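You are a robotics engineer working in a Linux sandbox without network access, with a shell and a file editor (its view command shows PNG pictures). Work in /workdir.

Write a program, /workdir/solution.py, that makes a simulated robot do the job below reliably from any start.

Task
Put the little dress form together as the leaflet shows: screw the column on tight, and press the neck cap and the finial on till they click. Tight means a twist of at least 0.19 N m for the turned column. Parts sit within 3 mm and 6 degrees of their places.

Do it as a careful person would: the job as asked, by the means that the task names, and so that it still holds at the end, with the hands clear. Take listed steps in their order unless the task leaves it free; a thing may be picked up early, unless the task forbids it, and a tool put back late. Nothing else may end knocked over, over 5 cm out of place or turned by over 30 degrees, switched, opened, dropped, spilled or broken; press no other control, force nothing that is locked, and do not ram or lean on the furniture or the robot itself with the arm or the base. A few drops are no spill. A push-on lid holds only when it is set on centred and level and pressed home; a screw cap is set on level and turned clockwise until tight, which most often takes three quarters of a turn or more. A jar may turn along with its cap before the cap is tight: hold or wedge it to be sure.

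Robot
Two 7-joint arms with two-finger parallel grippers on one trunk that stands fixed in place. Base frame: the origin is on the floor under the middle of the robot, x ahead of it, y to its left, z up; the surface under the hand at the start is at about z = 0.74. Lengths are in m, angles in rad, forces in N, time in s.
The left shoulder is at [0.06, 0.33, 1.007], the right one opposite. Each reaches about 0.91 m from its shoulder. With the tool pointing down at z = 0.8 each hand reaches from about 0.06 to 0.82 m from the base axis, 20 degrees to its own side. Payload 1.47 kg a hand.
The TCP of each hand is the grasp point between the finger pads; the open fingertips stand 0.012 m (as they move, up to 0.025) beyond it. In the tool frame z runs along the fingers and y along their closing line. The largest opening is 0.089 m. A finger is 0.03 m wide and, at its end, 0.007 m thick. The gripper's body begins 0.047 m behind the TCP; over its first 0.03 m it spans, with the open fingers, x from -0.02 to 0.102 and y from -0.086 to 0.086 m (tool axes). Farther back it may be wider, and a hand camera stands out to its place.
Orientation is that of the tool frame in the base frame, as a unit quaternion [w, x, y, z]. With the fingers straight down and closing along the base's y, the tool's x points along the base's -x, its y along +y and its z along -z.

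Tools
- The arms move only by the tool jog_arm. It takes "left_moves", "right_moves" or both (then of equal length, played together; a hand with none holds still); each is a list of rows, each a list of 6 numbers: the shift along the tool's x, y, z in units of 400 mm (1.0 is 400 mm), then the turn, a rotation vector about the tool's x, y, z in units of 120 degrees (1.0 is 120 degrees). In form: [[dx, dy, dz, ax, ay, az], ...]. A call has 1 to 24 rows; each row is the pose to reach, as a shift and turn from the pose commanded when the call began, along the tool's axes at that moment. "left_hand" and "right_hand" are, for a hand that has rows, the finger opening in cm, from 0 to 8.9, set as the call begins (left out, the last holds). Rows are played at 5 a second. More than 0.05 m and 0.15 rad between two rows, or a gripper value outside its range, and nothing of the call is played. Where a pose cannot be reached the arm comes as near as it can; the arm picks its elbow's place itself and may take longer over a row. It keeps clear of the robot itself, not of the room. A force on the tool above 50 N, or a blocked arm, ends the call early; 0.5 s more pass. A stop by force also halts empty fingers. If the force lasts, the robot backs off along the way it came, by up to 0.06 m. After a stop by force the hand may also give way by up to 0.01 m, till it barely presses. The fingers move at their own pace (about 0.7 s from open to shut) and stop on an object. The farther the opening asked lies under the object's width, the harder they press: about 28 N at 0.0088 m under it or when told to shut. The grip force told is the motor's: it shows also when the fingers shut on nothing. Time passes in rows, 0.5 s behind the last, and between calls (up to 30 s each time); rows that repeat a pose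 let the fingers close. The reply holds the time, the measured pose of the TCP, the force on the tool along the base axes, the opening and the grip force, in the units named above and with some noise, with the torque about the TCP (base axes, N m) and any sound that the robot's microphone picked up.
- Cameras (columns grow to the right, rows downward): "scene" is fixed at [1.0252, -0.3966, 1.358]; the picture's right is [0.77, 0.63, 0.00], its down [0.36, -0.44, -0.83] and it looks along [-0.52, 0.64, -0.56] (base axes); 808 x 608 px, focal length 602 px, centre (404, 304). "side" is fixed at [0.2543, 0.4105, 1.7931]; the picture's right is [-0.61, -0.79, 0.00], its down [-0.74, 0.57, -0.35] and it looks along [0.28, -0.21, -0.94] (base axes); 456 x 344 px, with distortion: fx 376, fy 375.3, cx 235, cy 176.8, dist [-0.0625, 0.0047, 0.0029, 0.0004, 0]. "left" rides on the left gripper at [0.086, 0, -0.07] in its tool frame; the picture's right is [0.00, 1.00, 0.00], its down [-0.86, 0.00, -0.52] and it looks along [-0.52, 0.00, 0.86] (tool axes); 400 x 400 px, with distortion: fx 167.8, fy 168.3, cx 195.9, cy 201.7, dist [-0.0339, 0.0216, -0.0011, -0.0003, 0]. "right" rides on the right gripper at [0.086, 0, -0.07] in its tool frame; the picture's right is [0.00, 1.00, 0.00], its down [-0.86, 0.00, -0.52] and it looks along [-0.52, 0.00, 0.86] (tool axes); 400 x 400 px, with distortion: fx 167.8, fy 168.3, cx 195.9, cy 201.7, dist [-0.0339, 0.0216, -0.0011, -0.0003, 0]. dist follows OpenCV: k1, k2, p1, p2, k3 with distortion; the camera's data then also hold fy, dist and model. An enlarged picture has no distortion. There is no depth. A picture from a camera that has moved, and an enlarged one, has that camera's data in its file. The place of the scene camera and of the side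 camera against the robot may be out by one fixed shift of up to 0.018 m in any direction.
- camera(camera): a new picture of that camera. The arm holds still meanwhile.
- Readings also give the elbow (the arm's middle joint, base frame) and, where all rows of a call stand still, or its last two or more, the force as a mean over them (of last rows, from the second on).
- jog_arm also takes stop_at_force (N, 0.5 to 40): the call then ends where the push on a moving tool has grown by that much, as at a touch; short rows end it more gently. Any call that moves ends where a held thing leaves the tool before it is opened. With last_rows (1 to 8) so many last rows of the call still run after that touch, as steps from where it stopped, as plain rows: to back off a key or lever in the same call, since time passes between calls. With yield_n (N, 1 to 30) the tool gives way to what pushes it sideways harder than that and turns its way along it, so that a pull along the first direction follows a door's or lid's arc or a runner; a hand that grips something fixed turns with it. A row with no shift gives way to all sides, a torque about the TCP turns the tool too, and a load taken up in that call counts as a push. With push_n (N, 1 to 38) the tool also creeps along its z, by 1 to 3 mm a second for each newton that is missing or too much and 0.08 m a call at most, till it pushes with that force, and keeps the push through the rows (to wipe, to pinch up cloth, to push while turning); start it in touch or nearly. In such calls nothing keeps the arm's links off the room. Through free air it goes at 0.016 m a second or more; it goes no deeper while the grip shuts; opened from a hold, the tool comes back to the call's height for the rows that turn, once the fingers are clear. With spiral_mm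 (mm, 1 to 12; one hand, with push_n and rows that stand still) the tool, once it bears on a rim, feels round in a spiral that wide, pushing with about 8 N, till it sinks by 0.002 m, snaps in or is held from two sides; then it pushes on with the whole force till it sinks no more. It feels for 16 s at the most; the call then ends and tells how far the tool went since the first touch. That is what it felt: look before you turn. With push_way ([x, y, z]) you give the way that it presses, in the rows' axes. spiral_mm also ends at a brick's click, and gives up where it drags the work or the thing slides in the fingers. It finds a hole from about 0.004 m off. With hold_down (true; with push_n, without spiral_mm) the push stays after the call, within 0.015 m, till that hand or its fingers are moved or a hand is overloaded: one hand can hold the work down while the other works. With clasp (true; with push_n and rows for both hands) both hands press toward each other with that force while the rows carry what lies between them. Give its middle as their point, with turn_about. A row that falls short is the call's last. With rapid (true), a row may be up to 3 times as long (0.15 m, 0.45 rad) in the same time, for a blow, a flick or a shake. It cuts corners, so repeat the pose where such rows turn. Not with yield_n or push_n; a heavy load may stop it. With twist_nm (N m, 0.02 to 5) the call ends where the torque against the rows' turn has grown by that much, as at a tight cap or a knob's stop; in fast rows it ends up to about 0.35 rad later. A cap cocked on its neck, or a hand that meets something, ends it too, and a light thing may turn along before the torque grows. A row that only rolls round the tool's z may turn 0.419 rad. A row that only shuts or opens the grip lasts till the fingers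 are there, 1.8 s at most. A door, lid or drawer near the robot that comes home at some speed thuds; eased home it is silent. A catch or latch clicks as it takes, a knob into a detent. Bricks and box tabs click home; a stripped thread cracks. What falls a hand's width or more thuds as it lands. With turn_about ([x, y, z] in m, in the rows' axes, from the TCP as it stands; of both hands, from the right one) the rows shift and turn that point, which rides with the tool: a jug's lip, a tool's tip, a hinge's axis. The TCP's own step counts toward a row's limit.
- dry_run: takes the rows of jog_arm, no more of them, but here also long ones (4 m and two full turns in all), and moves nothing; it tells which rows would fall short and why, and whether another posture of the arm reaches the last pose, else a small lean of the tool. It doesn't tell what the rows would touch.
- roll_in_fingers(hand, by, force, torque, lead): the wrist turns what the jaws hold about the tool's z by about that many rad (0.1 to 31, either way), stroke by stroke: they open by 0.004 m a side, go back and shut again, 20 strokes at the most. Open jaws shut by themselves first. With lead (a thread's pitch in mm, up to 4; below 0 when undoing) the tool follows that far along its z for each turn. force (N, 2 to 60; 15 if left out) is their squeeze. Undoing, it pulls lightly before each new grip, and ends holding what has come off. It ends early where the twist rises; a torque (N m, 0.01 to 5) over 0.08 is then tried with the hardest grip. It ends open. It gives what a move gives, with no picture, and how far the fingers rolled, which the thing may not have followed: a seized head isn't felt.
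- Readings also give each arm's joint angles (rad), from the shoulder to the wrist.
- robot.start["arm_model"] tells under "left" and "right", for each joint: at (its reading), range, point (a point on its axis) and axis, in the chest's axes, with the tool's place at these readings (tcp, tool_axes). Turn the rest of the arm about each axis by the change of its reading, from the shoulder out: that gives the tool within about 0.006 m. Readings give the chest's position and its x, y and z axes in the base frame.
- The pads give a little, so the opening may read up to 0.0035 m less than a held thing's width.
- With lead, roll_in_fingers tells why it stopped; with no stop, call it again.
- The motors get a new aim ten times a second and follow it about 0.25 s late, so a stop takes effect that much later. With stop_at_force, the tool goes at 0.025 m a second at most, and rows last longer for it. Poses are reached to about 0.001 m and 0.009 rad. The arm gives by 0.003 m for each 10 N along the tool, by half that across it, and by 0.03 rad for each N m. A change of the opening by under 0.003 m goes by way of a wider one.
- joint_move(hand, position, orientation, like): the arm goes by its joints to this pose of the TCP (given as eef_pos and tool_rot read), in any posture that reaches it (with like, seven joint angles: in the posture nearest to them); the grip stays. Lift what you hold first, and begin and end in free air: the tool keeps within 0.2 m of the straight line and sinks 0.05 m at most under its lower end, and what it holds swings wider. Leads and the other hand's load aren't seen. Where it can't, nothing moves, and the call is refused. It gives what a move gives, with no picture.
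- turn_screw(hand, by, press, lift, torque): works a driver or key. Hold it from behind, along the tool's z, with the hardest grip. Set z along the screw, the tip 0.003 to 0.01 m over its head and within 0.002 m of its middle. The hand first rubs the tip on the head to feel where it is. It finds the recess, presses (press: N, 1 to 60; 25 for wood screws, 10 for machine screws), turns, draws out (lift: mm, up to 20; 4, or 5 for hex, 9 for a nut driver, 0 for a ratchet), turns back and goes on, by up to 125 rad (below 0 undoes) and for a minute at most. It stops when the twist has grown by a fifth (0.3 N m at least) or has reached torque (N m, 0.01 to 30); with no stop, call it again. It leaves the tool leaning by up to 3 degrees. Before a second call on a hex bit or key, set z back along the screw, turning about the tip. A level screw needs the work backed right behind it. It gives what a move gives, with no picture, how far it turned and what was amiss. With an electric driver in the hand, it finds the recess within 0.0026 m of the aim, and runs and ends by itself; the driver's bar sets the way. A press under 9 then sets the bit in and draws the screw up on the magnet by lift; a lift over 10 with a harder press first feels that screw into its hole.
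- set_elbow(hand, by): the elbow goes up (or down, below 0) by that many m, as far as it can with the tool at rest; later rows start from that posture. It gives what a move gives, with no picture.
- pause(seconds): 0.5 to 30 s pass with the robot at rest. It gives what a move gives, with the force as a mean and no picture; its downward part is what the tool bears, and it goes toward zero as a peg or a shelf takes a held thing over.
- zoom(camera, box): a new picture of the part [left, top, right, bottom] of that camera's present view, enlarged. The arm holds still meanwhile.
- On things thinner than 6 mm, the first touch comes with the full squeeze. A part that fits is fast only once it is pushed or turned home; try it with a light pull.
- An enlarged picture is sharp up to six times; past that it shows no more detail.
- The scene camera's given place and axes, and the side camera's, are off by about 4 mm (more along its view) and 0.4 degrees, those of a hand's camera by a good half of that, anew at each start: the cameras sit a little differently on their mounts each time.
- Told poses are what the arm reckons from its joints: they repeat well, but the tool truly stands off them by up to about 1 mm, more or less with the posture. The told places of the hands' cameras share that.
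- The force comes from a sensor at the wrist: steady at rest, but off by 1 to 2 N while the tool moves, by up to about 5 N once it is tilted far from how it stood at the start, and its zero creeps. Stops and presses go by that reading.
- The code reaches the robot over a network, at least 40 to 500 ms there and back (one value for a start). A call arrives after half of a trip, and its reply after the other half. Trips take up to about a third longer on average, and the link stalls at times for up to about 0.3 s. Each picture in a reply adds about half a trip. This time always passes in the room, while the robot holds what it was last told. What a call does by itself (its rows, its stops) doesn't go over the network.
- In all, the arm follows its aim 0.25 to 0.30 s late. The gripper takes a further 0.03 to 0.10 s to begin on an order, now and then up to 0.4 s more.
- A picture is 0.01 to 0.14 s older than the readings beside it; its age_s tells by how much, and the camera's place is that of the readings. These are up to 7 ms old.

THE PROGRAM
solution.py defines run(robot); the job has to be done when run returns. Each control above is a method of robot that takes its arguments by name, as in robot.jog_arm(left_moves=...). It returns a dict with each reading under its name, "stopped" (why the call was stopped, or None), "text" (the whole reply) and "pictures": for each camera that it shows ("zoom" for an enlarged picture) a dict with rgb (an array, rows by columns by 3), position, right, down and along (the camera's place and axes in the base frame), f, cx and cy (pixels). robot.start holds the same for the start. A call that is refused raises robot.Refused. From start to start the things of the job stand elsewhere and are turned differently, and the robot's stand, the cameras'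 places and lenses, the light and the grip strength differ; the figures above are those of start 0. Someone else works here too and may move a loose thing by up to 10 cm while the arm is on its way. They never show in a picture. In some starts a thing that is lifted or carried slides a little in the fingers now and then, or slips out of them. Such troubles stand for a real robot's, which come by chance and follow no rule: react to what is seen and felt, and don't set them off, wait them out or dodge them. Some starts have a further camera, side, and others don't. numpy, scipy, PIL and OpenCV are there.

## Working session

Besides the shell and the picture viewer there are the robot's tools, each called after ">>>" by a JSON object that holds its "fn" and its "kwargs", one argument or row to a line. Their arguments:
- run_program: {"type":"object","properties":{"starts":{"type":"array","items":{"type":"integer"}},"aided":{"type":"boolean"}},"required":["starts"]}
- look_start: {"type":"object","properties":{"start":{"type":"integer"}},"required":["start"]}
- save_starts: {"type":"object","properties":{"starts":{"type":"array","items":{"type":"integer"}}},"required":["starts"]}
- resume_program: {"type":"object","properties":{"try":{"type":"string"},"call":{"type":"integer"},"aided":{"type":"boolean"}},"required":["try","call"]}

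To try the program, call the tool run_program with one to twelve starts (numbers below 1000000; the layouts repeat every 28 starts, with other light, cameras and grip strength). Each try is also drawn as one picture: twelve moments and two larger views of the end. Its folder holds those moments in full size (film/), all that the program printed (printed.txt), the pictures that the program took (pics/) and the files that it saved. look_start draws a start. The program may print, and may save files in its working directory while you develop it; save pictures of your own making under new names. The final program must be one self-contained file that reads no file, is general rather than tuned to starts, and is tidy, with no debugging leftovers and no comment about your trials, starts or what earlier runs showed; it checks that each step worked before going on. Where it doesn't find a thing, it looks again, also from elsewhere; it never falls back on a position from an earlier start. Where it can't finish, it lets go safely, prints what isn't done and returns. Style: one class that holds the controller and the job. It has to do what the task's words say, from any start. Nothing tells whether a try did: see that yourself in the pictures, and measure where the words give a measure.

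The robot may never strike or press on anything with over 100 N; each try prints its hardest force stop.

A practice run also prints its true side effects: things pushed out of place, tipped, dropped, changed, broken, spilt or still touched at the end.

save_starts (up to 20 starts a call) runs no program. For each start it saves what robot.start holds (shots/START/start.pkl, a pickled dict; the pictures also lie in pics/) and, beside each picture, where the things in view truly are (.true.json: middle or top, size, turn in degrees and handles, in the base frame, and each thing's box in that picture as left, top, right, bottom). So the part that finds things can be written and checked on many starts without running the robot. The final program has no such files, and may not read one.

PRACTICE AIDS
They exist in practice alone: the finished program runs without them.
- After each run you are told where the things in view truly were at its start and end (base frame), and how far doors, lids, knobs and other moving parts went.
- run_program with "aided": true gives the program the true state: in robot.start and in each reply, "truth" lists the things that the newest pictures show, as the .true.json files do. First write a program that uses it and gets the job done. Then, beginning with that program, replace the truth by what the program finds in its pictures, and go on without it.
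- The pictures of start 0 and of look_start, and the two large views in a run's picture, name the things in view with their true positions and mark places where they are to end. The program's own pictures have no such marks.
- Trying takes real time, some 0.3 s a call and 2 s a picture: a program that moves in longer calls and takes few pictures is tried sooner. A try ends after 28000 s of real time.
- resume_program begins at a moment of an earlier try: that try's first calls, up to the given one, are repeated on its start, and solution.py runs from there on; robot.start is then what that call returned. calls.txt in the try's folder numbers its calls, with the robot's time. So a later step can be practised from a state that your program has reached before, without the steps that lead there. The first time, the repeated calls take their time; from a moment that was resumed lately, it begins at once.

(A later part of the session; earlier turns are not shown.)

```bash
cd /workdir; cat src/e_seeing.py
```

```text
    # ------------------------------------------------------------ what is where

    def known(self, *but):
        """The things whose places are known, other than the given ones and what a hand holds."""
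        skip = [item.name for item in (*but, self.held) if item]
        things = [*self.parts, *self.boards, self.leaflet] + ([] if self.resting(self.other_hand()) else self.other_arm())
        return [item for item in things if item.pose is not None and item.name not in skip]

    def obstacles(self):
        """Points on all that the hand at work could run into."""
        return cloud_of(self.known() + (self.other_arm() if self.resting(self.other_hand()) else []))

    def lose(self, item):
        item.last_seen, item.pose = middle_of(item), None
        self.missing.append(item)

    def floor(self, points, margin=0.0):
        """The height of the mat or a board under each point."""
        height = np.full(points.shape[:-1], TABLE)
        for board in self.boards:
            if board.pose is not None:
                out = abs((points - board.pose[:3, 3]) @ board.pose[:3, :2]) - board.high[:2]
                height[np.maximum(out[..., 0], out[..., 1]) < margin] = TABLE + BOARD
        return height

    def on_table(self, point, margin=0.0):
        return bool(((point[:2] > self.table[0] + margin) & (point[:2] < self.table[1] - margin)).all())

    def settled(self, item, axes, spot):
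        """The pose of a thing that rests in this attitude with its middle over a spot."""
        pose = frame(spot - axes @ item.centre, axes)
        points = apply(pose, item.points)
        under = self.floor(points) if item.ways is None and 0.2 < lean_of(pose) < 0.6 else self.floor(spot[None])
        return shifted(pose, Z * (under - points[:, 2]).max())

    def along_ray(self, item, axes, view, pixel):
        """The resting pose in this attitude whose middle shows at a pixel."""
        height = TABLE + item.centre[2]
        for _ in range(3):
            pose = self.settled(item, axes, on_level(view, pixel, height))
            height = apply(pose, item.centre)[2]
        return shifted(pose, on_level(view, pixel, height) - apply(pose, item.centre))

    def guesses(self, item, view, pixel, radius):
        """The few resting poses that best cover a part's material near a pixel."""
        poses, step = [], 10 if item.radius > 0.05 else 20
        for rest in item.rests:
            level = abs(np.sin(rest)) < 0.01
            span = 1 if level and item.ways is None else 180 if level and item.stuff == 'wood' else 360
            poses += [self.along_ray(item, turn(Z * yaw) @ turn(X * rest), view, pixel) for yaw in np.arange(0, span, step) * DEG]
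        found, kept = match(item, poses, view, self.known(item, *self.boards), radius), []
        for guess in found:
            twin = any(apart(item, guess.pose, other.pose) < (20 if lean_of(guess.pose) * lean_of(other.pose) < 1e-6 else 50) * DEG
                       for other in kept)
            if guess.overlap > max(0.4, 0.8 * found[0].overlap) and not twin:
                pixel = project(view, apply(guess.pose, item.centre))
                kept.append(Record(pose=self.along_ray(item, guess.pose[:3, :3], view, pixel), overlap=guess.overlap))
        upright, leaning = ([guess for guess in kept if (lean_of(guess.pose) > DEG) == leans] for leans in (False, True))
        return upright[:3] + leaning[:3]

    def judge(self, item, guess, views):
        """Fit a guess as resting squarely and, if that is clearly better, as leaning on something."""
        others, reach = self.known(item), max(2 * MM, item.radius / 12)
        best = square = fit(item, guess.pose, views, leeway((5, 5, 0.7), (0.2, 0.2, 10)), others, reach)
        if square.score < (0.55 if item.stuff == 'steel' else 0.8):
            loose = fit(item, square.pose, views, leeway((5, 5, 3), (8, 8, 10)), others, reach)
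            loose.pose = shifted(loose.pose, Z * max(0, TABLE - apply(loose.pose, item.points)[:, 2].min()))
            best = loose if loose.score > square.score + 0.1 else square
        best.guess = Record(pose=square.pose, overlap=guess.overlap)
        best.worth = best.merit * np.sqrt(guess.overlap * min(1, 0.3 + best.seen)) * (1 if lean_of(best.pose) < 0.1 else 0.88)
        return best

    def sightings(self, group, view):
        """For each patch of a view, what it could be among a group of parts of one material."""
        for pixel, count in blobs(view, group[0].stuff, self.known(*self.boards), self.table):
            spot = on_level(view, pixel, TABLE + 0.015)
            area, found = count * (length(spot - view.eye) / view.f) ** 2, []
            in_reach = min(length((spot - shoulder)[:2]) for shoulder in self.shoulders.values()) < 0.86
            for item in group if in_reach else ():
                sides = np.sort(item.high - item.low)
                if 0.2 * sides[0] * sides[1] < area < 5 * sides[1] * sides[2] + 0.004 * (item.stuff == 'wood'):
                    radius = max(0.6 * item.radius, min(1.5 * np.sqrt(area) - item.radius, 0.06))
                    found += [(item, self.judge(item, guess, [view])) for guess in self.guesses(item, view, pixel, radius)]
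            if found:
                yield found

    def cross_check(self, item, result, views):
        """The worth of a sighting over all the views that should show it; each may be a little off."""
        fits = [fit(item, result.pose, [view], leeway((3, 3, 1), 1), self.known(item), 5 * MM) for view in views]
        shares = [f.seen * share_in(view, posed(item, f.pose)) ** 2 for f, view in zip(fits, views)]
        merits = [f.merit / result.merit for f in fits]
        return result.worth * np.average([*merits, 0.8], weights=[*shares, 0.2])

    def detect(self, views, wanted):
        """Look for the wanted parts all over these views."""
        for item in wanted:
            item.pose = None
        for names in KINDS:
            group, found = [item for item in wanted if item.name.endswith(names)], []
            for view in views if group else ():
                for patch in self.sightings(group, view):
                    top = max(result.worth for _, result in patch)
                    found += [(self.cross_check(item, result, views) * (result.worth / top) ** 2, item, result.pose)
                              for item, result in patch if result.worth > max(0.25, 0.6 * top)]
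            for worth, item, pose in sorted(found, key=lambda f: -f[0]):
                taken = any(outside(other, apply(inverse(other.pose) @ pose, item.centre[None]))[0] < 4 * MM
                            for other in self.parts if other.pose is not None and other is not self.held)
                if item.pose is None and not taken and worth > 0.25:
                    item.pose = pose

    def find_fixtures(self, views, wide_views):
        """Find the table's edges, the boards, the leaflet and the pole in its holder."""
        self.table = extent_of(views + wide_views)
        mat, pole = mat_map(views), self.parts[4]
        patch = find_patch(mat, np.array([-0.21, -0.096]), np.array([0.21, -0.06]), np.arange(-150, -30, 2) * DEG, True)
        self.leaflet.pose = patch.pose if patch.score > 0.4 else None
        for board, quarters in zip(self.boards, ((0, 1, 2, 3), (0, 2))):
            patch = find_patch(mat, board.low[:2], board.high[:2], np.arange(0, 360 / len(quarters), 3) * DEG)
            board.pose, found = None, []
            for view, quarter in product(views if patch.score > 0.4 else (), quarters):
                result = fit(board, spun(patch.pose, quarter * np.pi / 2), [view],
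                             leeway((6, 6, 0.5), (0.05, 0.05, 3)), self.known(), 7 * MM)
                result.worth = result.score * result.seen * share_in(view, posed(board, result.pose))
                if len(quarters) == 4:
                    result.pole = fit(pole, result.pose @ frame((*np.multiply(HOLDER, MM), BOARD)), [view],
                                      leeway((1.5, 1.5, 0.5), 0.5), [posed(board, result.pose)], 2 * MM)
                    result.worth *= result.pole.score
                found.append(result)
            if found:
                best = max(found, key=lambda f: f.worth)
                board.pose = best.pose
                if len(quarters) == 4:
                    pole.pose = best.pole.pose

    # ------------------------------------------------------------ looking

    def enlarge(self, box):
        picture = self.call('zoom', camera=self.hand, box=[int(side) for side in box])['pictures']['zoom']
        right, down, along, position = (self.tool() @ self.cameras[self.hand].mount)[:3].T
        return dict(picture, position=position, right=right, down=down, along=along)

    def view_of(self, picture):
        view = make_view(picture, self.cameras[self.hand].mat)
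        view.hand = [posed(make_fingers(self.held.width if self.held else self.opening()), self.tool())]
        view.hand += [posed(self.held, self.held.pose)] if self.held else []
        return view

    def look(self, points, margin):
        """An enlarged view of these points and a margin round them."""
        camera = self.cameras[self.hand]
        lens, local = camera.lens, apply(inverse(self.tool() @ camera.mount), points)
        depth = np.maximum(local[:, 2:], 0.04)
        rays = np.clip(local[:, :2] / depth, -1.1, 1.1)
        spread = (rays ** 2).sum(1, keepdims=True)
        pixels = rays * (1 + lens['dist'][0] * spread + lens['dist'][1] * spread ** 2) * lens['f'] + (lens['cx'], lens['cy'])
        low, high = (pixels - margin * lens['f'] / depth).min(0), (pixels + margin * lens['f'] / depth).max(0)
        size = len(lens['rgb'])
        half = int(np.clip((high - low).max() / 2, size / 12 + 1, size / 3))
        middle = np.clip((low + high) / 2, half, size - half).round()
        return self.view_of(self.enlarge([*middle - half, *middle + half]))

    def calibrate(self):
        """Find how the camera truly sits, from where it shows the fingers; gives a wide view as well."""
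        camera = self.cameras[self.hand]
        self.travel(aimed((0.55, 0.22 * SIDES[self.hand], 1.06), 0) @ frame(axes=turn(Y * 0.7)), 0.089)
        wide = self.enlarge([0, 0, *camera.lens['rgb'].shape[1::-1]])
        camera.mat = mat_tint(wide['rgb'])
        tool, fingers = self.tool(), make_fingers(self.opening())
        view, seen = self.look(apply(tool, [(0.008, 0, 0.012)]), 0.065), tool
        for reach in (9, 2.5, 1):
            seen = fit(fingers, seen, [view], leeway(3, 0.01), reach=reach * MM).pose
        camera.mount = shifted(camera.mount, fingers.centre - apply(inverse(tool) @ seen, fingers.centre))
        return self.view_of(wide)

    def overview(self, places):
        """Views of the table from these places: x, y, z, yaw and tilt, as they are for the left hand."""
        views, side, lens = [], SIDES[self.hand], self.cameras[self.hand].lens
        tile, middle = int(0.75 * lens['f']), int(lens['cx'])
        for x, y, z, yaw, tilt in places:
            tool = aimed((x, y * side, z), yaw * side) @ frame(axes=turn(Y * tilt))
            if self.room(self.hand, [tool], self.opening(), cloud_of(self.known())) > 20 * MM:
                self.travel(tool)
                corners = product((middle - tile + 2, middle), (0, tile - 2))
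                views.append(self.view_of(stitch([self.enlarge((u, v, u + tile, v + tile)) for u, v in corners])))
        return views

    def hands(self):
        return sorted(SIDES, key=lambda hand: hand != self.hand)

    def survey(self):
        views, wide_views = [], []
        for hand in self.hands():
            self.use(hand)
            wide_views.append(self.calibrate())
            views += self.overview(SURVEYS[0])
        self.find_fixtures(views, wide_views)
        self.detect(views, [item for item in self.parts if item.stuff != 'steel'])
        self.missing = [item for item in self.parts if item.pose is None]

    def look_toward(self, point, distance, margin):
        """A view of a point from above and a little to the robot's side."""
        out = unit((point - self.shoulders[self.hand]) * (1, 1, 0))
        self.travel(self.viewpoint(point - 0.3 * distance * out, aimed(point, heading(out)), distance))
        return self.look(point[None], margin)

    def find_on_stand(self, item):
        """See whether the next part has dropped onto its guide, perhaps askew."""
        view = self.look_toward(apply(self.seat_of(item, 0), item.centre), 0.12 + 1.5 * item.radius, 0.03 + item.radius)
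        yaws = heading(self.parts[0].pose[:3, 0]) + np.arange(0, 1 if item.ways is None else 180 if is_foot(item) else 360, 10) * DEG
        rises = (0, 20 * MM) if is_foot(item) else (3 * MM * bool(item.joint),)
        best = max((fit(item, shifted(self.seat_of(item, yaw), Z * rise), [view], leeway((1.5, 1.5, 2), (1, 1, 5)), self.known())
                    for yaw, rise in product(yaws, rises)), key=lambda result: result.merit)
        if best.merit > 0.5:
            item.pose = best.pose

    def search(self, item):
        """Find a part again: on the stand, round where it was last, then all over the table from several places."""
        spot, item.last_seen = item.last_seen, None
        if spot is not None:
            with suppress(Setback):
                if self.placed and item is self.parts[self.placed] and length(spot[:2] - self.site[:2, 3]) < 0.04:
                    self.find_on_stand(item)
            with suppress(Setback):
                if item.pose is None:
                    self.detect([self.look_toward(np.r_[spot[:2], TABLE + 0.02], 0.26, 0.17)], [item])
        for places in SURVEYS:
            if item.pose is None:
                views, loose = [], [other for other in self.parts[self.placed:] if other.stuff != 'steel' or other is item]
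                for hand in self.hands():
                    self.use(hand)
                    views += self.overview(places)
                before = [other.pose for other in loose]
                self.detect(views, loose)
                for other, pose in zip(loose, before):
                    other.pose = pose if other.pose is None else other.pose
        if item.pose is None:
            raise Setback(f'the {item.name} is nowhere to be seen')

    def touch_up(self, view, but):
        """Correct the places of the loose things that a close view shows."""
        for item in self.known(but, self.leaflet, *self.parts[:self.placed]):
            if share_in(view, item) > 0.3:
                result = fit(item, item.pose, [view], leeway((3, 3, 0.3), (0.1, 0.1, 1)), self.known(item), 5 * MM)
                if result.score > 0.55 and result.seen > 0.5:
                    item.pose = result.pose

    def recognise(self, item, view):
        """How a part may lie, best first, if a close view shows it where it is thought to be."""
        pose, item.pose = item.pose, None
        pixel, radius = project(view, apply(pose, item.centre)), max(12 * MM, 0.3 * item.radius)
        if item.stuff == 'steel':
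            found = [self.judge(item, Record(pose=shifted(pose, MM * np.r_[offset, 0]), overlap=1), [view])
                     for offset in product((-4, 0, 4), repeat=2)]
            rivals = []
        else:
            on_stand = self.placed and length((pose - self.site)[:2, 3]) < 0.02
            guesses = [Record(pose=pose, overlap=1)] if on_stand else match(item, [pose], view, self.known(*self.boards), radius)
            guesses += self.guesses(item, view, pixel, radius)
            found = [self.judge(item, guess, [view]) for guess in guesses]
            names = next(names for names in KINDS if item.name.endswith(names))
            rivals = [(self.judge(other, guess, [view]), other) for other in self.parts[self.placed:]
                      if other is not item and other.name.endswith(names) for guess in self.guesses(other, view, pixel, radius)]
        found.sort(key=lambda result: -result.worth)
        result, rival = max(rivals, key=lambda rival: rival[0].worth, default=(Record(worth=0), None))
        if result.worth > max(0.4, 1.2 * found[0].worth):
            item.pose, rival.pose = rival.pose, result.pose
            raise Setback(f'what was taken for the {item.name} is the {rival.name}')
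        item.pose = found[0].pose if found[0].worth > 0.35 else pose
        return [result.guess for result in found[:4] if result.worth > max(0.35, 0.7 * found[0].worth)]

    def confirm(self, item, guesses, views):
        """Settle how a part lies from two views; tells whether it is as the first guess had it."""
        found = [self.judge(item, guess, views) for guess in guesses]
        best = max(found, key=lambda result: result.worth * (1.06 if result is found[0] else 1))
        if fit(item, best.pose, views[-1:], leeway(0.5, 0.5), self.known(item), 1.5 * MM).score < 0.3:
            raise Setback(f'the {item.name} is no longer where it was')
        same = best is found[0] and apart(item, best.pose, item.pose) < 8 * DEG
        item.pose = best.pose
        return same

    def measure_hold(self, view):
        """Find how the held part sits in the fingers; it may have slid down or swung about their closing line."""
        item, tool, others = self.held, self.tool(), self.known()
        pose, closing = tool @ self.hold, tool[:3, 1]
        line = np.vstack(item.grips)
        pad = line[length(apply(self.hold, line) - Z * (finger_reach(item.width) - 8 * MM)).argmin()]
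        down = unit(closing * closing[2] - Z)
        shifts = leeway((0.5, 0.3, 3), 1, np.c_[np.cross(closing, down), closing, down])[:3, :3]

        def attempt(start, swung, reach):
            spin, axis = (2, start[:3, 2]) if item.stuff == 'linen' else (0.2, tool[:3, 2])
            firmness = leeway(1, (0.2, swung, spin), np.c_[np.cross(closing, axis), closing, axis])
            firmness[:3, :3] = shifts
            return fit(item, start, [view], firmness, others, reach, pivot=pad)

        best = attempt(pose, 0.3, 2.5 * MM)
        loose = [attempt(best.pose, 6, 2.5 * MM)]
        if best.score < 0.7:
            loose += [attempt(shifted(turned(pose, closing * angle, apply(pose, pad)), down * slide), 6, 3 * MM)
                      for angle, slide in product(np.array([0, -8, 8, -20, 20, -40, 40]) * DEG, (0, 4 * MM, 9 * MM))]
        other = max(loose, key=lambda result: result.score * min(1, 2 * result.seen))
        best = other if other.score > best.score + 0.06 else best
        if best.score < 0.3:
            raise Setback(f'the {item.name} does not show in the fingers as it should')
        self.hold, item.pose = inverse(tool) @ best.pose, best.pose

    def find_foot(self, views, reach=5 * MM):
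        """Fit the studded foot and move the whole stand with it; tells whether it was there."""
        foot, stand = self.parts[0], self.parts[:self.placed]
        result = fit(foot, foot.pose, views, leeway((3, 3, 0.4), (0.05, 0.05, 3)), self.known(), reach)
        if result.score > 0.45:
            self.move_stand(result.pose)
        return result.score > 0.45

    def move_stand(self, pose):
        change = pose @ inverse(self.parts[0].pose)
        for item in self.parts[:self.placed]:
            item.pose = change @ item.pose
        self.site = pose

    def find_guide(self, guide, views):
        spread = (1.5, 1.5, 0.6 if self.tight or not guide.joint else 2)
        result = fit(guide, guide.pose, views, leeway(spread, (0.1, 0.1, 2)), self.known(), 3 * MM, pivot=Z * guide.high[2])
        if result.score > 0.35:
            guide.pose = result.pose
        return result.score > 0.35

    def find_feet_again(self, view, radius):
        """Move the stand to where a wide view shows its feet."""
        foot = self.parts[0]
        poses = [spun(foot.pose, angle) for angle in np.arange(-40, 41, 5) * DEG]
        found = match(self.cross if self.placed > 1 else foot, poses, view, self.known(*self.boards, *self.parts[:self.placed]), radius)
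        if found[0].overlap > 0.3:
            self.move_stand(found[0].pose)
```

```bash
cd /workdir; cat src/f_job.py
```

```text
    # ------------------------------------------------------------ picking up

    def plan(self, item, to_seat):
        """A grasp that takes a part to its seat if that can be done, or else to a better place or attitude; or None."""
        lean = lean_of(item.pose)
        lean = min(lean, np.pi - lean) if item.either_end else lean
        if is_foot(item) and (abs(item.pose[2, 1]) > 0.7 or lean > 135 * DEG):
            aims = {hand: self.aim_in_air(item, hand) for hand in SIDES}
            return cheapest(self.grasp(item, aim, hands=[hand]) for hand, aim in aims.items() if aim)
        aims = [self.aim_at_seat(item)] if to_seat and not (item.stuff == 'linen' and lean > 20 * DEG) else []
        aims += [self.aim_aside(item)]
        if lean > 120 * DEG and item.ways is None:
            aims += [self.aim_aside(item, [turn(Y * way * np.pi / 2) for way in (-1, 1)])]
        grasps = (self.grasp(item, aim, cants) for cants, aim in product(((0,), np.array([-28, -14, 14, 28]) * DEG), aims))
        return next(filter(None, grasps), None)

    def neighbours(self, item):
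        """The loose parts nearest to a part, which could be set aside."""
        loose = [other for other in self.parts[self.placed:] if other is not item and other.pose is not None]
        return sorted((other for other in loose if other.stuff != 'steel'),
                      key=lambda other: length(middle_of(other) - middle_of(item)))[:4]

    def plan_or_clear(self, item, to_seat):
        """A plan for a part; where a neighbour leaves no room for any, that one is set aside first."""
        grasp = self.plan(item, to_seat)
        if grasp:
            return grasp
        for other in () if self.reserved else self.neighbours(item):
            pose, other.pose = other.pose, None
            grasp, other.pose = self.plan(item, False), pose
            if grasp:
                self.make_way(other, grasp)
        self.lose(item)
        raise Setback(f'there is no way to take the {item.name}')

    def make_way(self, other, grasp):
        """Set aside a part that is in the way of a grasp; the step then begins anew."""
        self.reserved = [posed(make_hand(grasp.item.width + SLACK), grasp.tool)]
        try:
            self.carry(other, to_seat=False)
        finally:
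            self.reserved = []
        raise Setback(f'the {other.name} was in the way of the {grasp.item.name}')

    def approach(self, item, to_seat):
        """Bring the open hand before a part, having seen it from two sides; gives the grasp, or None if plans have changed."""
        grasp = self.plan_or_clear(item, to_seat)
        self.use(grasp.hand)
        corners = apply(item.pose, item.points)
        top = np.r_[middle_of(item)[:2], corners[:, 2].max()]
        self.travel(self.viewpoint(top, grasp.tool, 0.13), item.width + SLACK)
        view = self.look(corners, 35 * MM)
        guesses = self.recognise(item, view)
        if not guesses:
            self.lose(item)
            raise Setback(f'the {item.name} is not where it was seen')
        self.touch_up(view, but=item)
        grasp = self.plan_or_clear(item, to_seat)
        if grasp.hand != self.hand:
            return None
        self.travel(backed(grasp.tool, STANDOFF))
        before = item.pose
        if not self.confirm(item, guesses, [view, self.look(apply(item.pose, item.points), 8 * MM)]):
            return None
        grasp.tool = item.pose @ inverse(before) @ grasp.tool
        return grasp

    def close_on(self, item, tool):
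        """Go round a part from the stand-off and shut the fingers on it."""
        self.refusals.append((self.hand, tool))
        self.move_exactly(backed(tool, STANDOFF - 5 * MM))
        for force, step in ((5, 5 * MM), (7, 2.5 * MM)):
            if length((self.tool() - tool)[:3, 3]) > 3 * MM:
                self.feel(tool, force, step)
        if length((self.tool() - tool)[:3, 3]) > 3 * MM:
            raise Setback(f'the fingers met something on their way round the {item.name}')
        self.move_exactly(tool)
        self.set_fingers(0)
        if not -4.5 * MM < self.opening() - item.width < 3 * MM:
            self.set_fingers(item.width + SLACK)
            raise Setback(f'the fingers did not close on the {item.name} as they should')
        self.refusals.pop()

    def take(self, grasp):
        self.close_on(grasp.item, grasp.tool)
        miss = inverse(self.tool()) @ grasp.tool
        self.held, self.hold = grasp.item, frame(miss[:3, 3] * (1, 0, 1), turn(turn_of(miss) * Y)) @ grasp.hold
        self.held.pose = self.tool() @ self.hold

    def check_hold(self):
        self.measure_hold(self.look(apply(self.held.pose, self.held.points), 10 * MM))

    def lift(self):
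        """Lift the held part, right off the stand if it is there, and see how it sits in the fingers."""
        item = self.held
        on_stand = self.placed and length((item.pose - self.site)[:2, 3]) < 8 * MM
        rise = max(LIFT, TABLE + item.mouth + HOVER - item.pose[2, 3] if on_stand else 0)
        self.move(shifted(self.tool(), Z * rise), step=0.01)
        self.check_hold()

    def hand_over(self, aim):
        """Pass the held foot to the other hand, which gives it the rest of a quarter turn; gives that hand's aim."""
        foot, goal = self.held, self.goal_for(aim)
        self.travel(goal @ inverse(self.hold))
        self.check_hold()
        onward = self.aim_aside(foot, None if goal[2, 2] > 0 else [turn(X * way * np.pi / 2) for way in (-1, 1)])
        with self.other_hand_at_work():
            grasp = self.grasp(foot, onward, hands=[self.hand])
            if not grasp:
                raise Setback(f'the {self.hand} hand cannot take the {foot.name} over')
            self.travel(backed(grasp.tool, STANDOFF), foot.width + SLACK)
            self.take(grasp)
        with suppress(Setback):
            self.let_go(foot)
            self.park()
        self.hand, self.held = grasp.hand, foot
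        self.check_hold()
        return onward

    # ------------------------------------------------------------ putting down

    def goal_for(self, aim):
        goal = self.placing(self.hand, self.held, self.hold, aim, leave=1)[1]
        if goal is None:
            raise Setback(f'the {self.held.name} cannot be put there as it is held')
        return goal

    def above(self, goal):
        return self.held.pose[2, 3] - goal[2, 3]

    def let_go(self, item):
        self.held = None
        self.set_fingers(item.width + SLACK)
        self.move(backed(self.tool(), STANDOFF), step=0.015)

    def set_down(self, aim):
        """Stand the held part on the mat."""
        item, goal = self.held, self.goal_for(aim)
        self.travel(shifted(goal, Z * HOVER) @ inverse(self.hold))
        with suppress(Setback):
            self.check_hold()
        if np.isfinite(strain(goal @ inverse(self.hold), self.shoulders[self.hand], leave=1)):
            self.move_exactly(shifted(goal, Z * HOVER) @ inverse(self.hold))
        self.feel(shifted(self.tool(), -Z * (self.above(goal) + 8 * MM)), 3, step=1.5 * MM)
        if self.above(goal) > 7 * MM:
            self.move(shifted(self.tool(), Z * LIFT))
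            self.cluttered.append(posed(item, goal))
            raise Setback(f'something lies where the {item.name} was to stand')
        item.pose = shifted(goal, (item.pose - goal)[:3, 3] * (1, 1, 0))
        self.let_go(item)

    def find_stand(self, guide, like):
        """Look down on the stand, and for it round about if it has been moved; gives the view."""
        foot = self.parts[0]
        for spin in (0, 0.6, -0.6):
            top = apply(guide.pose, Z * guide.high[2])
            self.travel(self.viewpoint(top, spun(like, spin), 0.13))
            view = self.look(np.vstack([apply(foot.pose, foot.points), top]), 10 * MM)
            there = self.placed > 6 or self.find_foot([view])
            if there and (guide is foot or self.find_guide(guide, [view])):
                return view
            middle = foot.pose[:3, 3] + Z * (top[2] - TABLE) / 2
            self.travel(self.viewpoint(middle + 0.08 * unit((self.shoulders[self.hand] - middle) * (1, 1, 0)), like, 0.25))
            self.find_feet_again(self.look(middle[None], 0.2), 0.11)
        raise Setback('the stand is not as it was left')

    def line_up(self):
        """Bring the held part just over its seat, as seen from there; gives that seat."""
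        item, foot = self.held, self.parts[0]
        guide, rise = self.parts[item.guide], Z * (item.mouth - item.seat + HOVER)
        above = self.find_stand(guide, self.goal_for(self.aim_at_seat(item)) @ inverse(self.hold))
        goal = self.goal_for(self.aim_at_seat(item))
        way = heading(goal[:3, 0]) - heading(foot.pose[:3, 0])
        self.travel(shifted(goal, rise) @ inverse(self.hold))
        for _ in range(3):
            marks = [apply(item.pose, item.points), apply(guide.pose, guide.points[guide.points[:, 2] > guide.high[2] - 0.042])]
            view = self.look(np.vstack(marks), 8 * MM)
            self.measure_hold(view)
            view.hand[-1].pose = item.pose
            if not (self.find_foot([above, view], 2 * MM) if guide is foot else self.find_guide(guide, [above, view])):
                raise Setback('the stand has shifted')
            goal = self.seat_of(item, heading(foot.pose[:3, 0]) + way)
            if length(item.pose[:3, 3] - goal[:3, 3] - rise) < 4 * MM and lean_of(item.pose) < 3 * DEG:
                break
            self.move(shifted(goal, rise) @ inverse(self.hold), step=0.01)
        return goal

    def lower(self, goal):
        """Lower the held part onto its seat, feeling round for the way in if it meets the rim."""
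        item, tool = self.held, goal @ inverse(self.hold)
        depth, aside = item.mouth - item.seat, unit(tool[:3, 1] * (1, 1, 0))
        for x, y in ((0, 0), (1.8, 0), (-1.8, 0), (0, 1.8), (0, -1.8), (3.2, 1.8), (-3.2, -1.8), (-3.2, 1.8), (3.2, -1.8)):
            offset = (x * np.cross(Z, aside) + y * aside) * MM
            self.move_exactly(shifted(tool, offset + Z * (depth + 4 * MM)))
            bottom = shifted(tool, offset - Z * 8 * MM)
            self.feel(bottom, 4)
            if self.above(goal) < depth - 3.2 * MM:
                break
            self.move(shifted(self.tool(), Z * (depth + 4 * MM - self.above(goal))))
        else:
            raise Setback(f'the {item.name} does not go on')
        for force in (7, 11):
            if self.above(goal) > (5.5 * MM if item.joint else 1.5 * MM):
                self.feel(bottom, force, step=1.5 * MM)

    def put_on(self):
        """Take the held part to the stand and lower it there, with a fresh look if it does not go on."""
        for chances in (2, 1, 0):
            try:
                return self.lower(self.line_up())
            except Setback:
                if not (self.held and chances):
                    raise

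    def check_seated(self, item):
        """See that a part that has been let go sits where it should."""
        guide = self.parts[item.guide or 0]
        view = self.look(np.vstack([apply(other.pose, other.points) for other in (item, guide)]), 10 * MM)
        if item is not guide:
            self.find_guide(guide, [view])
            item.pose = self.seat_of(item, heading(item.pose[:3, 0]))
        spread = (3, 3, 0.5) if item is guide else (0.7, 0.7, 3)
        result = fit(item, item.pose, [view], leeway(spread, (0.3, 0.3, 3)), self.known(), 3 * MM)
        raised, item.pose = (result.pose - item.pose)[2, 3], result.pose
        if result.score < 0.35 or not (item is guide or self.sits(item)):
            self.lose(item)
            raise Setback(f'the {item.name} does not sit right')
        item.pose = shifted(item.pose, -Z * raised)

    # ------------------------------------------------------------ fastening

    def press(self):
        """Press the held part home; tells whether it has clicked."""
        for force in (18, 28):
            if 'snap' not in self.heard:
                self.feel(shifted(self.tool(), -Z * (3 + 0.45 * force) * MM), force, step=MM)
        self.move(shifted(self.tool(), Z * 0.25 * MM * max(self.read('wrist_force')[2] - 2, 0)))
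        return 'snap' in self.heard

    def round_column(self, hand, angle=0):
        """A hand's pose, upright round the column, at an angle from the middle of its roll."""
        place = apply(self.parts[3].pose, Z * (22 * MM + finger_reach(self.parts[3].width)))
        return aimed(place, heading(place - self.shoulders[hand]) - angle)

    def steadying_grasp(self, hands=tuple(SIDES), without=()):
        """The best grasp on a foot that leaves the other hand room to turn the column; None if there is none."""
        grasps = []
        for turner, holder in permutations(SIDES):
            tool, shoulder = self.round_column(turner), self.shoulders[turner]
            if holder in hands and np.isfinite(strain(backed(tool, STANDOFF), shoulder)):
                wrist = wrist_of(tool, shoulder)
                arm = make_arm(tool, None, wrist, elbow_of(wrist, shoulder))
                grasps += [self.grasp(foot, None, hands=[holder], things=self.known(foot, *without) + arm)
                           for foot in self.parts[:2]]
        return cheapest(grasps)

    def hold_stand(self):
        """Take hold of a foot, if there is room for that or can be made; tells whether it is held."""
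        column, grasp = self.parts[3], self.steadying_grasp()
        if not grasp:
            for other in self.neighbours(column):
                if grasp := self.steadying_grasp(without=[other]):
                    self.make_way(other, grasp)
            return False
        self.use(grasp.hand)
        self.find_stand(column, grasp.tool)
        grasp = self.steadying_grasp([self.hand])
        if not grasp:
            raise Setback('the stand has turned')
        self.travel(backed(grasp.tool, STANDOFF), grasp.item.width + SLACK)
        self.close_on(grasp.item, grasp.tool)
        return True

    def free_sector(self):
        """The widest range of angles through which the hand may roll round the column, and one at which it can come and go."""
        points, width = cloud_of(self.known(*self.parts[:self.placed])), self.parts[3].width + SLACK
        angles = np.arange(-24, 25) * 0.1
        free = [self.room(self.hand, [self.round_column(self.hand, angle)], width, points) > 7 * MM for angle in angles]
        first, end = max(np.flatnonzero(np.diff(np.r_[0, free, 0])).reshape(-1, 2), key=np.ptp, default=(0, 0))
        if end - first < 6:
            raise Setback('there is no room to turn the column')
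        rooms = [self.room(self.hand, [backed(self.round_column(self.hand, angle), by) for by in (0, 0.03, 0.06, 0.09)], width, points)
                 for angle in angles[first:end]]
        return angles[first], angles[end - 1], angles[first + np.argmax(rooms - 3 * MM * abs(angles[first:end]))]

    def stroke(self, end, twists, enough, push):
        """Turn the column on till the hand has this yaw; once it is snug, go in small steps and note each twist.

        Tells whether the twist has been enough twice.
        """
        zero, steps, tight = self.read('wrist_torque')[2], 6 * bool(twists), False
        while (left := self.stance()[5] - end) > 0.04 and steps < 22 and not tight:
            if steps:
                self.roll(0.04, 0.03, **push)
                twist = abs(self.read('wrist_torque')[2] - zero)
                twists += [twist] * bool(twist > 0.07)
                steps, tight = steps + (1 if twist > 0.07 else -1), np.greater_equal(twists, enough).sum() > 1
            else:
                steps = 6 * bool(self.roll(min(left, 1.9), 0.08, twist_nm=0.08, **push))
        if push:
            self.roll(0, push_n=1)
        return tight

    def turn_tight(self, push):
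        """Go round the column and turn it, stroke by stroke, till it is tight; less will do if the fingers keep slipping."""
        column, (back, on, start) = self.parts[3], self.free_sector()
        above = self.find_stand(column, self.round_column(self.hand, start))
        self.travel(backed(self.round_column(self.hand, start), STANDOFF), column.width + SLACK)
        self.find_guide(column, [above, self.look(apply(column.pose, column.points), 8 * MM)])
        self.close_on(column, self.round_column(self.hand, start))
        middle, run, stalls, twists = self.stance()[5] + start, 0, 0, []
        while not self.stroke(middle - on, twists, max(TIGHT - 0.006 * stalls, 0.2), push):
            run, stalls = run + on - back, stalls + (max(twists, default=0) > 0.15)
            if run > 50 or stalls > 8:
                raise Setback('the column does not get tight')
            self.set_fingers(column.width + 10 * MM)
            self.roll(self.stance()[5] - middle + back)
            self.set_fingers(0)
        self.tight, column.pose = True, self.seat_of(column, 0)
        self.set_fingers(column.width + SLACK)
        self.roll(self.stance()[5] - middle + start)
        self.move(backed(self.tool(), STANDOFF), step=0.015)

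    def screw(self):
        """Screw the column tight while the other hand holds a foot or, failing that, while pressing the stand down."""
        if self.hold_stand():
            with self.other_hand_at_work():
                self.turn_tight({})
                self.park()
            self.let_go(self.parts[0])
        else:
            self.use(min(SIDES, key=lambda hand: length(self.shoulders[hand] - self.site[:3, 3])))
            self.turn_tight({'push_n': 22})

    def finish(self, again=False):
        """Let go of the part that has been lowered onto the stand, once it has clicked if it should.

        One that sits right and has twice been pressed in full is home, though no click was heard.
        """
        item, seat = self.held, self.seat_of(self.held, heading(self.held.pose[:3, 0]))
        home = item.joint != 'snap' or self.press() or again
        self.held, item.pose = None, shifted(seat, Z * self.above(seat) * (item.joint == 'thread'))
        if not home:
            self.lose(item)
            raise Setback(f'the {item.name} did not click')
        self.placed += bool(item.joint)
        self.let_go(item)
        if not item.joint:
            self.check_seated(item)
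            self.placed += 1

    # ------------------------------------------------------------ the whole

    def carry(self, item, to_seat):
        """Take a part one stage on: to its seat, or to a place on the mat."""
        if self.sits(item) and item.joint != 'snap':
            self.placed += 1
            return
        grasp = self.approach(item, to_seat)
        if not grasp:
            return
        sitting = self.sits(item)
        self.take(grasp)
        if sitting:
            return self.finish(again=True)
        self.heard = ''
        self.lift()
        if grasp.aim.kind != 'seat':
            self.set_down(self.hand_over(grasp.aim) if grasp.aim.kind == 'air' else grasp.aim)
        elif item.guide is None:
            self.set_down(grasp.aim)
            self.check_seated(item)
            self.placed += 1
        else:
            self.put_on()
            self.finish()

    def start_stand(self):
        """Choose and clear a site, and put the studded foot there."""
        foot = self.parts[0]
        in_the_way = self.choose_site()
        if in_the_way:
            self.carry(in_the_way[0], to_seat=False)
        elif length((self.site - foot.pose)[:2, 3]) > MM or lean_of(foot.pose) > 1.5 * DEG:
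            self.carry(foot, to_seat=True)
        else:
            self.placed = 1

    def draw_back(self):
        self.held = None
        self.set_fingers(self.opening() + 10 * MM)
        self.feel(backed(self.tool(), STANDOFF), 12, step=5 * MM)

    def put_down_somehow(self, item):
        """Stand the held part on the mat, or else lay it down as it is held, if need be right where it is."""
        with suppress(Setback):
            return self.set_down(self.aim_aside(item))
        with suppress(Setback):
            if self.held:
                self.set_down(self.aim_aside(item, [item.pose[:3, :3]]))
        with suppress(Setback):
            if self.held:
                self.feel(shifted(self.tool(), Z * (TABLE - apply(item.pose, item.points)[:, 2].min())), 3)
        self.held = None
        if item.pose is not None:
            self.lose(item)

    def recover(self):
        """After a setback: put down what is held, open the hands and draw them back."""
        both = not self.resting(self.other_hand())
        if both:
            with self.other_hand_at_work(), suppress(Setback):
                self.draw_back()
        if self.held:
            self.put_down_somehow(self.held)
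        with suppress(Setback):
            self.draw_back()
            self.call('pause', seconds=1)
        for hand in 2 * self.hands() if both else ():
            self.hand = hand
            with suppress(Setback):
                self.park()

    def get_ready(self):
        for hand in SIDES:
            self.hand = hand
            goal = frame(self.rest_of(hand)[:3, 3], self.tool()[:3, :3])
            with suppress(Setback):
                self.go_by_joints(goal, self.plain_way(goal)[0])
        for hand in SIDES:
            self.hand = hand
            self.park()

    def advance(self):
        if all(item.pose is None for item in self.parts):
            self.get_ready()
            self.survey()
        elif self.missing:
            item = self.missing.pop()
            if item.pose is None:
                self.search(item)
        elif self.placed == 4 and not self.tight:
            self.screw()
        elif self.parts[self.placed].pose is None:
            self.search(self.parts[self.placed])
        elif self.placed:
            self.carry(self.parts[self.placed], to_seat=True)
        else:
            self.start_stand()

    def assemble(self):
        tries = Counter()
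        while self.placed < len(self.parts) and tries[self.placed, self.tight] < 24:
            tries[self.placed, self.tight] += 1
            try:
                self.advance()
            except Setback as setback:
                print(f'Setback: {setback}.')
                self.recover()
        with suppress(Setback):
            self.park()
        left = ['screwing the column tight'] * (not self.tight) + [item.name for item in self.parts[self.placed:]]
        print(f'Not done: {", ".join(left)}.' if left else 'The dress form is together.')


def run(robot):
    DressFormJob(robot).assemble()
```

```bash
cd /workdir; cut -c1-260 runs/023_start0/log.txt | head -34; grep -h joints runs/023_start*/log.txt | cut -c1-250 | grep -v "^[12] t" | head -30; ls runs/023_start*/s0[89]* runs/023_start*/s1*
```

```text
1 t3   joints left [-1.82 -0.76  0.51  2.23  0.34  1.6   1.72] [-0.25 -0.65  0.2   2.13  0.12  1.65  3.06] like [ 0.07 -0.63 -0.  ] elbow [0.13 0.17 1.25] [-0.07  0.29  1.27] miss [0.2 0.0 -0.1] dt2.9
2 t5   joints right [ 0.55  0.1   0.11  1.75 -0.01  1.3  -2.48] [ 0.12 -0.63 -0.03  2.13 -0.02  1.65 -3.04] like [ 0.07 -0.64  0.  ] elbow [ 0.13 -0.28  1.29] [-0.07 -0.35  1.27] miss [0.1 -0.3 0.1] dt1.8
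6 t18   joints right [-0.51 -0.7   0.35  2.12  0.22  1.68 -0.74] [ 0.08 -0.64 -0.    2.13 -0.    1.65 -0.46] like [ 0.07 -0.63  0.  ] elbow [-0.06 -0.24  1.26] [-0.07 -0.34  1.27] miss [-0.4 0.1 -0.2] dt1.5
9 t24   joints right [-0.11 -0.41  0.33  2.25 -0.04  0.6   0.27] [ 0.25 -0.38  0.01  2.24 -0.29  0.62  0.44] like [ 0.27 -0.39 -0.  ] elbow [-0.01 -0.31  1.3 ] [ 0.   -0.34  1.3 ] miss [0.1 -0.1 0.5] dt1.3
21 t35   joints left [ 0.51 -0.67 -0.26  2.13 -0.17  1.67  0.28] [ 0.08 -0.63  0.    2.13 -0.    1.65  0.07] like [ 0.08 -0.64 -0.  ] elbow [-0.06  0.41  1.27] [-0.07  0.34  1.27] miss [0.2 0.1 0.2] dt1.4
33 t47   joints left [ 0.13 -0.92  0.51  2.57 -0.06  0.95  0.83] [ 0.85 -0.77  0.    2.53 -0.63  1.13  1.31] like [ 0.85 -0.77  0.  ] elbow [-0.15  0.33  1.22] [-0.05  0.45  1.26] miss [0.1 0.1 -0.3] dt1.7
38 t48 table [ 0.364 -0.644  1.18   0.688] cam ['[90.4 -1.7 -74.8]', '[85.5 1.4 -71.2]']
38 t48    stufoo e[-0.4 4.1 -0.8] t0.0/0 y-0.2
38 t48    crofoo e[0.1 1.8 0.6] t0.0/0 y0.6
38 t48    braros e[-0.7 1.3 -0.5] t25.0/26
38 t48    turcol e[-0.6 2.8 -0.0] t0.0/0
38 t48    stepol e[-0.2 2.4 -1.6] t0.1/0
38 t48    brasle e[0.2 1.4 -0.1] t0.0/0
38 t48    lintor e[0.3 1.2 0.9] t0.3/0 y1.2
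38 t48    neccap e[1.4 2.8 0.4] t0.0/0
38 t48    brafin e[0.0 2.6 0.2] t0.0/0
38 t48    stapar e[0.3 3.3 -1.6] t0.0/0 y-0.3
38 t48    torboa ~e[1.2 2.0 -0.6] t0.0/0 y0.4
38 t48    leaflet ~e[2.0 -6.0 -0.5] t0.0/0 y0.0
38 t48 site [0.64  0.124] 60 []
38 t48 plan stepol left mat c1.3 tilt0 roll-4 tip [0.0 0.0 61.0] cpu2
40 t71   joints left [ 0.87 -0.61 -0.45  2.34 -0.51  1.15  0.72] [ 0.27 -0.54  0.01  2.37 -0.18  1.04  0.45] like [ 0.29 -0.54  0.  ] elbow [-0.01  0.44  1.27] [-0.04  0.36  1.28] miss [0.3 0.0 -0.4] dt1.5
42 t74   joints left [ 0.23 -0.08 -0.26  1.86 -0.02  1.36 -0.07] [-0.01 -0.08 -0.03  1.86 -0.    1.36 -0.09] like [-0.04 -0.08 -0.  ] elbow [0.09 0.34 1.3 ] [0.09 0.33 1.3 ] miss [-0.3 0.0 -0.1] dt1.2
44 t76   recognise stepol e[0.6 1.3 -2.1] t2.2/0 ['1.00/0', '1.00/0', '1.00/0', '1.00/0']
44 t76 plan stepol left mat c1.4 tilt2 roll6 tip [0.0 0.0 41.0] cpu1
47 t80   confirm True e[-0.8 0.3 -1.1] t0.1/0 sc0.76
57 t93   hold w10.0 f28 d [-0.2 0.0 -0.1] r0.1 e[-0.8 0.9 -1.2] t0.5/0 sc0.77
67 t111 {'name': 'steel pole', 'centre': [0.519, 0.535, 0.745], 'size': [0.01, 0.01, 0.092], 'yaw': -67.0, 'tilt': 90, 'foot_top_z': [0.738, 0.752]}
75 t120   joints left [ 0.06 -0.96  0.56  2.57  0.01  0.95  0.77] [ 0.84 -0.77  0.01  2.54 -0.63  1.13  1.3 ] like [ 0.85 -0.77 -0.  ] elbow [-0.16  0.31  1.21] [-0.05  0.45  1.26] miss [0.3 -0.2 -0.7] dt2.0
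83 t128   joints left [ 0.92 -0.8  -0.42  2.17 -0.36  1.66  0.6 ] [ 0.17 -0.7   0.    2.19 -0.03  1.56  0.2 ] like [ 0.17 -0.69  0.  ] elbow [-0.03  0.48  1.25] [-0.08  0.35  1.27] miss [-0.5 -0.2 -0.8] dt1.8
92 t138   joints right [ 0.32 -0.85  0.38  2.56 -0.26  0.98  0.99] [ 0.85 -0.76  0.    2.53 -0.64  1.13  1.3 ] like [ 0.85 -0.76 -0.  ] elbow [-0.12 -0.37  1.24] [-0.05 -0.45  1.26] miss [0.4 -0.1 -0.1] dt1.4
100 t145   joints right [ 0.9  -0.82 -0.27  2.26 -0.42  1.51  0.8 ] [ 0.39 -0.78  0.02  2.29 -0.16  1.41  0.52] like [ 0.42 -0.78 -0.  ] elbow [-0.04 -0.48  1.24] [-0.1  -0.39  1.25] miss [0.3 -0.2 -0.5] dt1.5
103 t150   joints left [ 0.06 -0.2  -0.49  1.76 -0.09  1.56 -0.42] [-0.48 -0.17 -0.02  1.75 -0.    1.56 -0.5 ] like [-0.5  -0.17  0.  ] elbow [0.05 0.36 1.3 ] [0.06 0.33 1.3 ] miss [0.2 0.0 0.2] dt1.5
105 t153 Traceback (most recent call last):
6 t18   joints right [-0.51 -0.7   0.35  2.12  0.22  1.68 -0.74] [ 0.08 -0.64 -0.    2.13 -0.    1.65 -0.46] like [ 0.07 -0.63  0.  ] elbow [-0.06 -0.24  1.26] [-0.07 -0.34  1.27] miss [-0.4 0.1 -0.2] dt1.5
9 t24   joints right [-0.11 -0.41  0.33  2.25 -0.04  0.6   0.27] [ 0.25 -0.38  0.01  2.24 -0.29  0.62  0.44] like [ 0.27 -0.39 -0.  ] elbow [-0.01 -0.31  1.3 ] [ 0.   -0.34  1.3 ] miss [0.1 -0.1 0.5] dt1.3
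21 t35   joints left [ 0.51 -0.67 -0.26  2.13 -0.17  1.67  0.28] [ 0.08 -0.63  0.    2.13 -0.    1.65  0.07] like [ 0.08 -0.64 -0.  ] elbow [-0.06  0.41  1.27] [-0.07  0.34  1.27] miss [0.2 0.1 0.2] dt1.4
33 t47   joints left [ 0.13 -0.92  0.51  2.57 -0.06  0.95  0.83] [ 0.85 -0.77  0.    2.53 -0.63  1.13  1.31] like [ 0.85 -0.77  0.  ] elbow [-0.15  0.33  1.22] [-0.05  0.45  1.26] miss [0.1 0.1 -0.3] dt1.7
40 t71   joints left [ 0.87 -0.61 -0.45  2.34 -0.51  1.15  0.72] [ 0.27 -0.54  0.01  2.37 -0.18  1.04  0.45] like [ 0.29 -0.54  0.  ] elbow [-0.01  0.44  1.27] [-0.04  0.36  1.28] miss [0.3 0.0 -0.4] dt1.5
42 t74   joints left [ 0.23 -0.08 -0.26  1.86 -0.02  1.36 -0.07] [-0.01 -0.08 -0.03  1.86 -0.    1.36 -0.09] like [-0.04 -0.08 -0.  ] elbow [0.09 0.34 1.3 ] [0.09 0.33 1.3 ] miss [-0.3 0.0 -0.1] dt1.2
75 t120   joints left [ 0.06 -0.96  0.56  2.57  0.01  0.95  0.77] [ 0.84 -0.77  0.01  2.54 -0.63  1.13  1.3 ] like [ 0.85 -0.77 -0.  ] elbow [-0.16  0.31  1.21] [-0.05  0.45  1.26] miss [0.3 -0.2 -0.7] dt2.0
83 t128   joints left [ 0.92 -0.8  -0.42  2.17 -0.36  1.66  0.6 ] [ 0.17 -0.7   0.    2.19 -0.03  1.56  0.2 ] like [ 0.17 -0.69  0.  ] elbow [-0.03  0.48  1.25] [-0.08  0.35  1.27] miss [-0.5 -0.2 -0.8] dt1.8
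92 t138   joints right [ 0.32 -0.85  0.38  2.56 -0.26  0.98  0.99] [ 0.85 -0.76  0.    2.53 -0.64  1.13  1.3 ] like [ 0.85 -0.76 -0.  ] elbow [-0.12 -0.37  1.24] [-0.05 -0.45  1.26] miss [0.4 -0.1 -0.1] dt1.4
100 t145   joints right [ 0.9  -0.82 -0.27  2.26 -0.42  1.51  0.8 ] [ 0.39 -0.78  0.02  2.29 -0.16  1.41  0.52] like [ 0.42 -0.78 -0.  ] elbow [-0.04 -0.48  1.24] [-0.1  -0.39  1.25] miss [0.3 -0.2 -0.5] dt1.5
103 t150   joints left [ 0.06 -0.2  -0.49  1.76 -0.09  1.56 -0.42] [-0.48 -0.17 -0.02  1.75 -0.    1.56 -0.5 ] like [-0.5  -0.17  0.  ] elbow [0.05 0.36 1.3 ] [0.06 0.33 1.3 ] miss [0.2 0.0 0.2] dt1.5
4 t12   joints left [-0.52 -0.7   0.36  2.12  0.23  1.69 -0.74] [ 0.08 -0.63 -0.    2.13 -0.    1.64 -0.45] like [ 0.07 -0.63 -0.  ] elbow [-0.06  0.24  1.26] [-0.07  0.34  1.27] miss [0.2 0.3 0.3] dt1.8
7 t21   joints right [-0.5  -0.69  0.35  2.12  0.22  1.68 -0.73] [ 0.08 -0.63 -0.    2.13  0.    1.65 -0.45] like [ 0.07 -0.63 -0.  ] elbow [-0.06 -0.24  1.26] [-0.07 -0.34  1.27] miss [-0.5 -0.2 0.3] dt1.8
10 t26   joints right [-0.11 -0.41  0.34  2.25 -0.04  0.6   0.27] [ 0.26 -0.38  0.01  2.24 -0.29  0.62  0.45] like [ 0.27 -0.38  0.  ] elbow [-0.01 -0.3   1.3 ] [ 0.   -0.34  1.3 ] miss [-0.2 0.2 0.2] dt1.5
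21 t39   joints right [ 0.32 -0.84  0.38  2.56 -0.26  0.97  1.  ] [ 0.85 -0.76  0.    2.53 -0.64  1.13  1.31] like [ 0.85 -0.76  0.  ] elbow [-0.12 -0.37  1.24] [-0.05 -0.45  1.25] miss [-0.3 0.2 -0.6] dt1.6
30 t51   joints left [-0.11 -0.41  0.33  2.25 -0.04  0.61  0.27] [ 0.26 -0.38  0.01  2.24 -0.29  0.63  0.45] like [ 0.27 -0.38  0.  ] elbow [-0.01  0.31  1.3 ] [0.   0.34 1.3 ] miss [-0.3 0.0 0.3] dt1.5
74 t134   joints right [ 0.93 -0.78 -0.48  2.11 -0.34  1.74  0.52] [ 0.08 -0.64  0.    2.13 -0.01  1.65  0.08] like [ 0.08 -0.63 -0.  ] elbow [-0.02 -0.48  1.25] [-0.07 -0.34  1.27] miss [0.0 0.0 -0.3] dt2.0
82 t145   joints right [ 0.16 -0.91  0.48  2.58 -0.09  0.95  0.84] [ 0.85 -0.78 -0.    2.54 -0.64  1.13  1.3 ] like [ 0.85 -0.77  0.  ] elbow [-0.14 -0.34  1.22] [-0.05 -0.46  1.25] miss [-0.3 0.1 0.3] dt1.8
93 t159   joints left [ 0.1  -0.32 -0.26  2.51 -0.09  0.94 -0.1 ] [-0.15 -0.3  -0.02  2.51 -0.    0.94 -0.18] like [-0.17 -0.31 -0.  ] elbow [0.02 0.35 1.3 ] [0.02 0.33 1.3 ] miss [0.1 0.0 0.2] dt1.3
4 t12   joints left [-0.52 -0.69  0.35  2.12  0.22  1.69 -0.74] [ 0.07 -0.63 -0.    2.12  0.    1.65 -0.46] like [ 0.07 -0.63 -0.  ] elbow [-0.06  0.24  1.26] [-0.07  0.34  1.28] miss [-0.1 0.6 0.1] dt1.7
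7 t21   joints right [-0.51 -0.7   0.35  2.12  0.22  1.68 -0.73] [ 0.08 -0.63 -0.    2.13 -0.    1.65 -0.44] like [ 0.07 -0.63 -0.  ] elbow [-0.06 -0.24  1.26] [-0.07 -0.34  1.27] miss [-0.4 -0.5 -0.3] dt1.7
10 t27   joints right [-0.11 -0.41  0.33  2.25 -0.05  0.6   0.28] [ 0.25 -0.38  0.02  2.24 -0.29  0.62  0.45] like [ 0.27 -0.38  0.  ] elbow [-0.01 -0.3   1.29] [ 0.   -0.34  1.3 ] miss [0.1 0.1 0.3] dt1.4
23 t42   joints left [-0.11 -0.41  0.33  2.25 -0.04  0.6   0.26] [ 0.25 -0.38  0.01  2.25 -0.28  0.62  0.44] like [ 0.27 -0.38  0.  ] elbow [-0.01  0.3   1.3 ] [0.   0.35 1.3 ] miss [-0.4 0.3 -0.4] dt1.4
34 t54   joints left [ 0.31 -0.85  0.38  2.57 -0.25  0.97  0.99] [ 0.84 -0.77  0.01  2.54 -0.64  1.13  1.31] like [ 0.85 -0.77 -0.  ] elbow [-0.13  0.37  1.24] [-0.05  0.45  1.25] miss [0.0 0.0 -0.2] dt1.7
41 t76   joints left [ 0.9  -0.36 -0.74  2.07 -0.33  1.21  0.45] [ 0.04 -0.26  0.    2.09 -0.05  1.15  0.22] like [ 0.04 -0.25  0.  ] elbow [0.05 0.4  1.3 ] [0.04 0.33 1.3 ] miss [0.2 -0.5 -1.2] dt2.1
75 t130   joints left [ 0.09 -0.94  0.54  2.58 -0.03  0.94  0.8 ] [ 0.84 -0.77  0.    2.54 -0.64  1.13  1.3 ] like [ 0.85 -0.77  0.  ] elbow [-0.15  0.32  1.22] [-0.05  0.46  1.25] miss [0.0 -0.1 0.1] dt2.0
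90 t146   joints right [ 0.32 -0.76  0.26  2.51 -0.25  0.97  0.86] [ 0.63 -0.72  0.03  2.5  -0.48  1.04  1.04] like [ 0.68 -0.72 -0.  ] elbow [-0.1  -0.37  1.25] [-0.07 -0.42  1.26] miss [0.0 -0.1 0.2] dt1.3
101 t160   joints left [ 0.94 -0.78 -0.49  2.11 -0.35  1.74  0.52] [ 0.07 -0.64  0.    2.13 -0.    1.65  0.08] like [ 0.08 -0.64  0.  ] elbow [-0.02  0.48  1.25] [-0.07  0.34  1.27] miss [-0.1 0.0 -0.2] dt2.1
103 t164   joints left [-0.06 -0.11 -0.44  1.68 -0.04  1.56 -0.48] [-0.49 -0.1  -0.03  1.69  0.    1.56 -0.52] like [-0.53 -0.1  -0.  ] elbow [0.07 0.35 1.3 ] [0.08 0.34 1.3 ] miss [-0.2 -0.4 -0.1] dt1.5
4 t10   joints left [-0.52 -0.7   0.36  2.12  0.23  1.68 -0.74] [ 0.08 -0.63  0.    2.13 -0.    1.64 -0.45] like [ 0.07 -0.63  0.  ] elbow [-0.06  0.24  1.26] [-0.07  0.34  1.27] miss [0.0 -0.3 -0.8] dt1.5
runs/023_start0/s080_overview.pkl
runs/023_start0/s090_overview.pkl
runs/023_start0/s097_overview.pkl
runs/023_start10/s080_overview.pkl
runs/023_start10/s087_overview.pkl
runs/023_start13/s080_overview.pkl
runs/023_start13/s088_overview.pkl
runs/023_start13/s096_overview.pkl
runs/023_start2/s080_overview.pkl
runs/023_start2/s087_overview.pkl
runs/023_start7/s081_overview.pkl
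runs/023_start7/s088_overview.pkl
runs/023_start7/s096_overview.pkl
runs/023_start7/s103_overview.pkl
runs/023_start9/s090_overview.pkl
runs/023_start9/s097_overview.pkl
```

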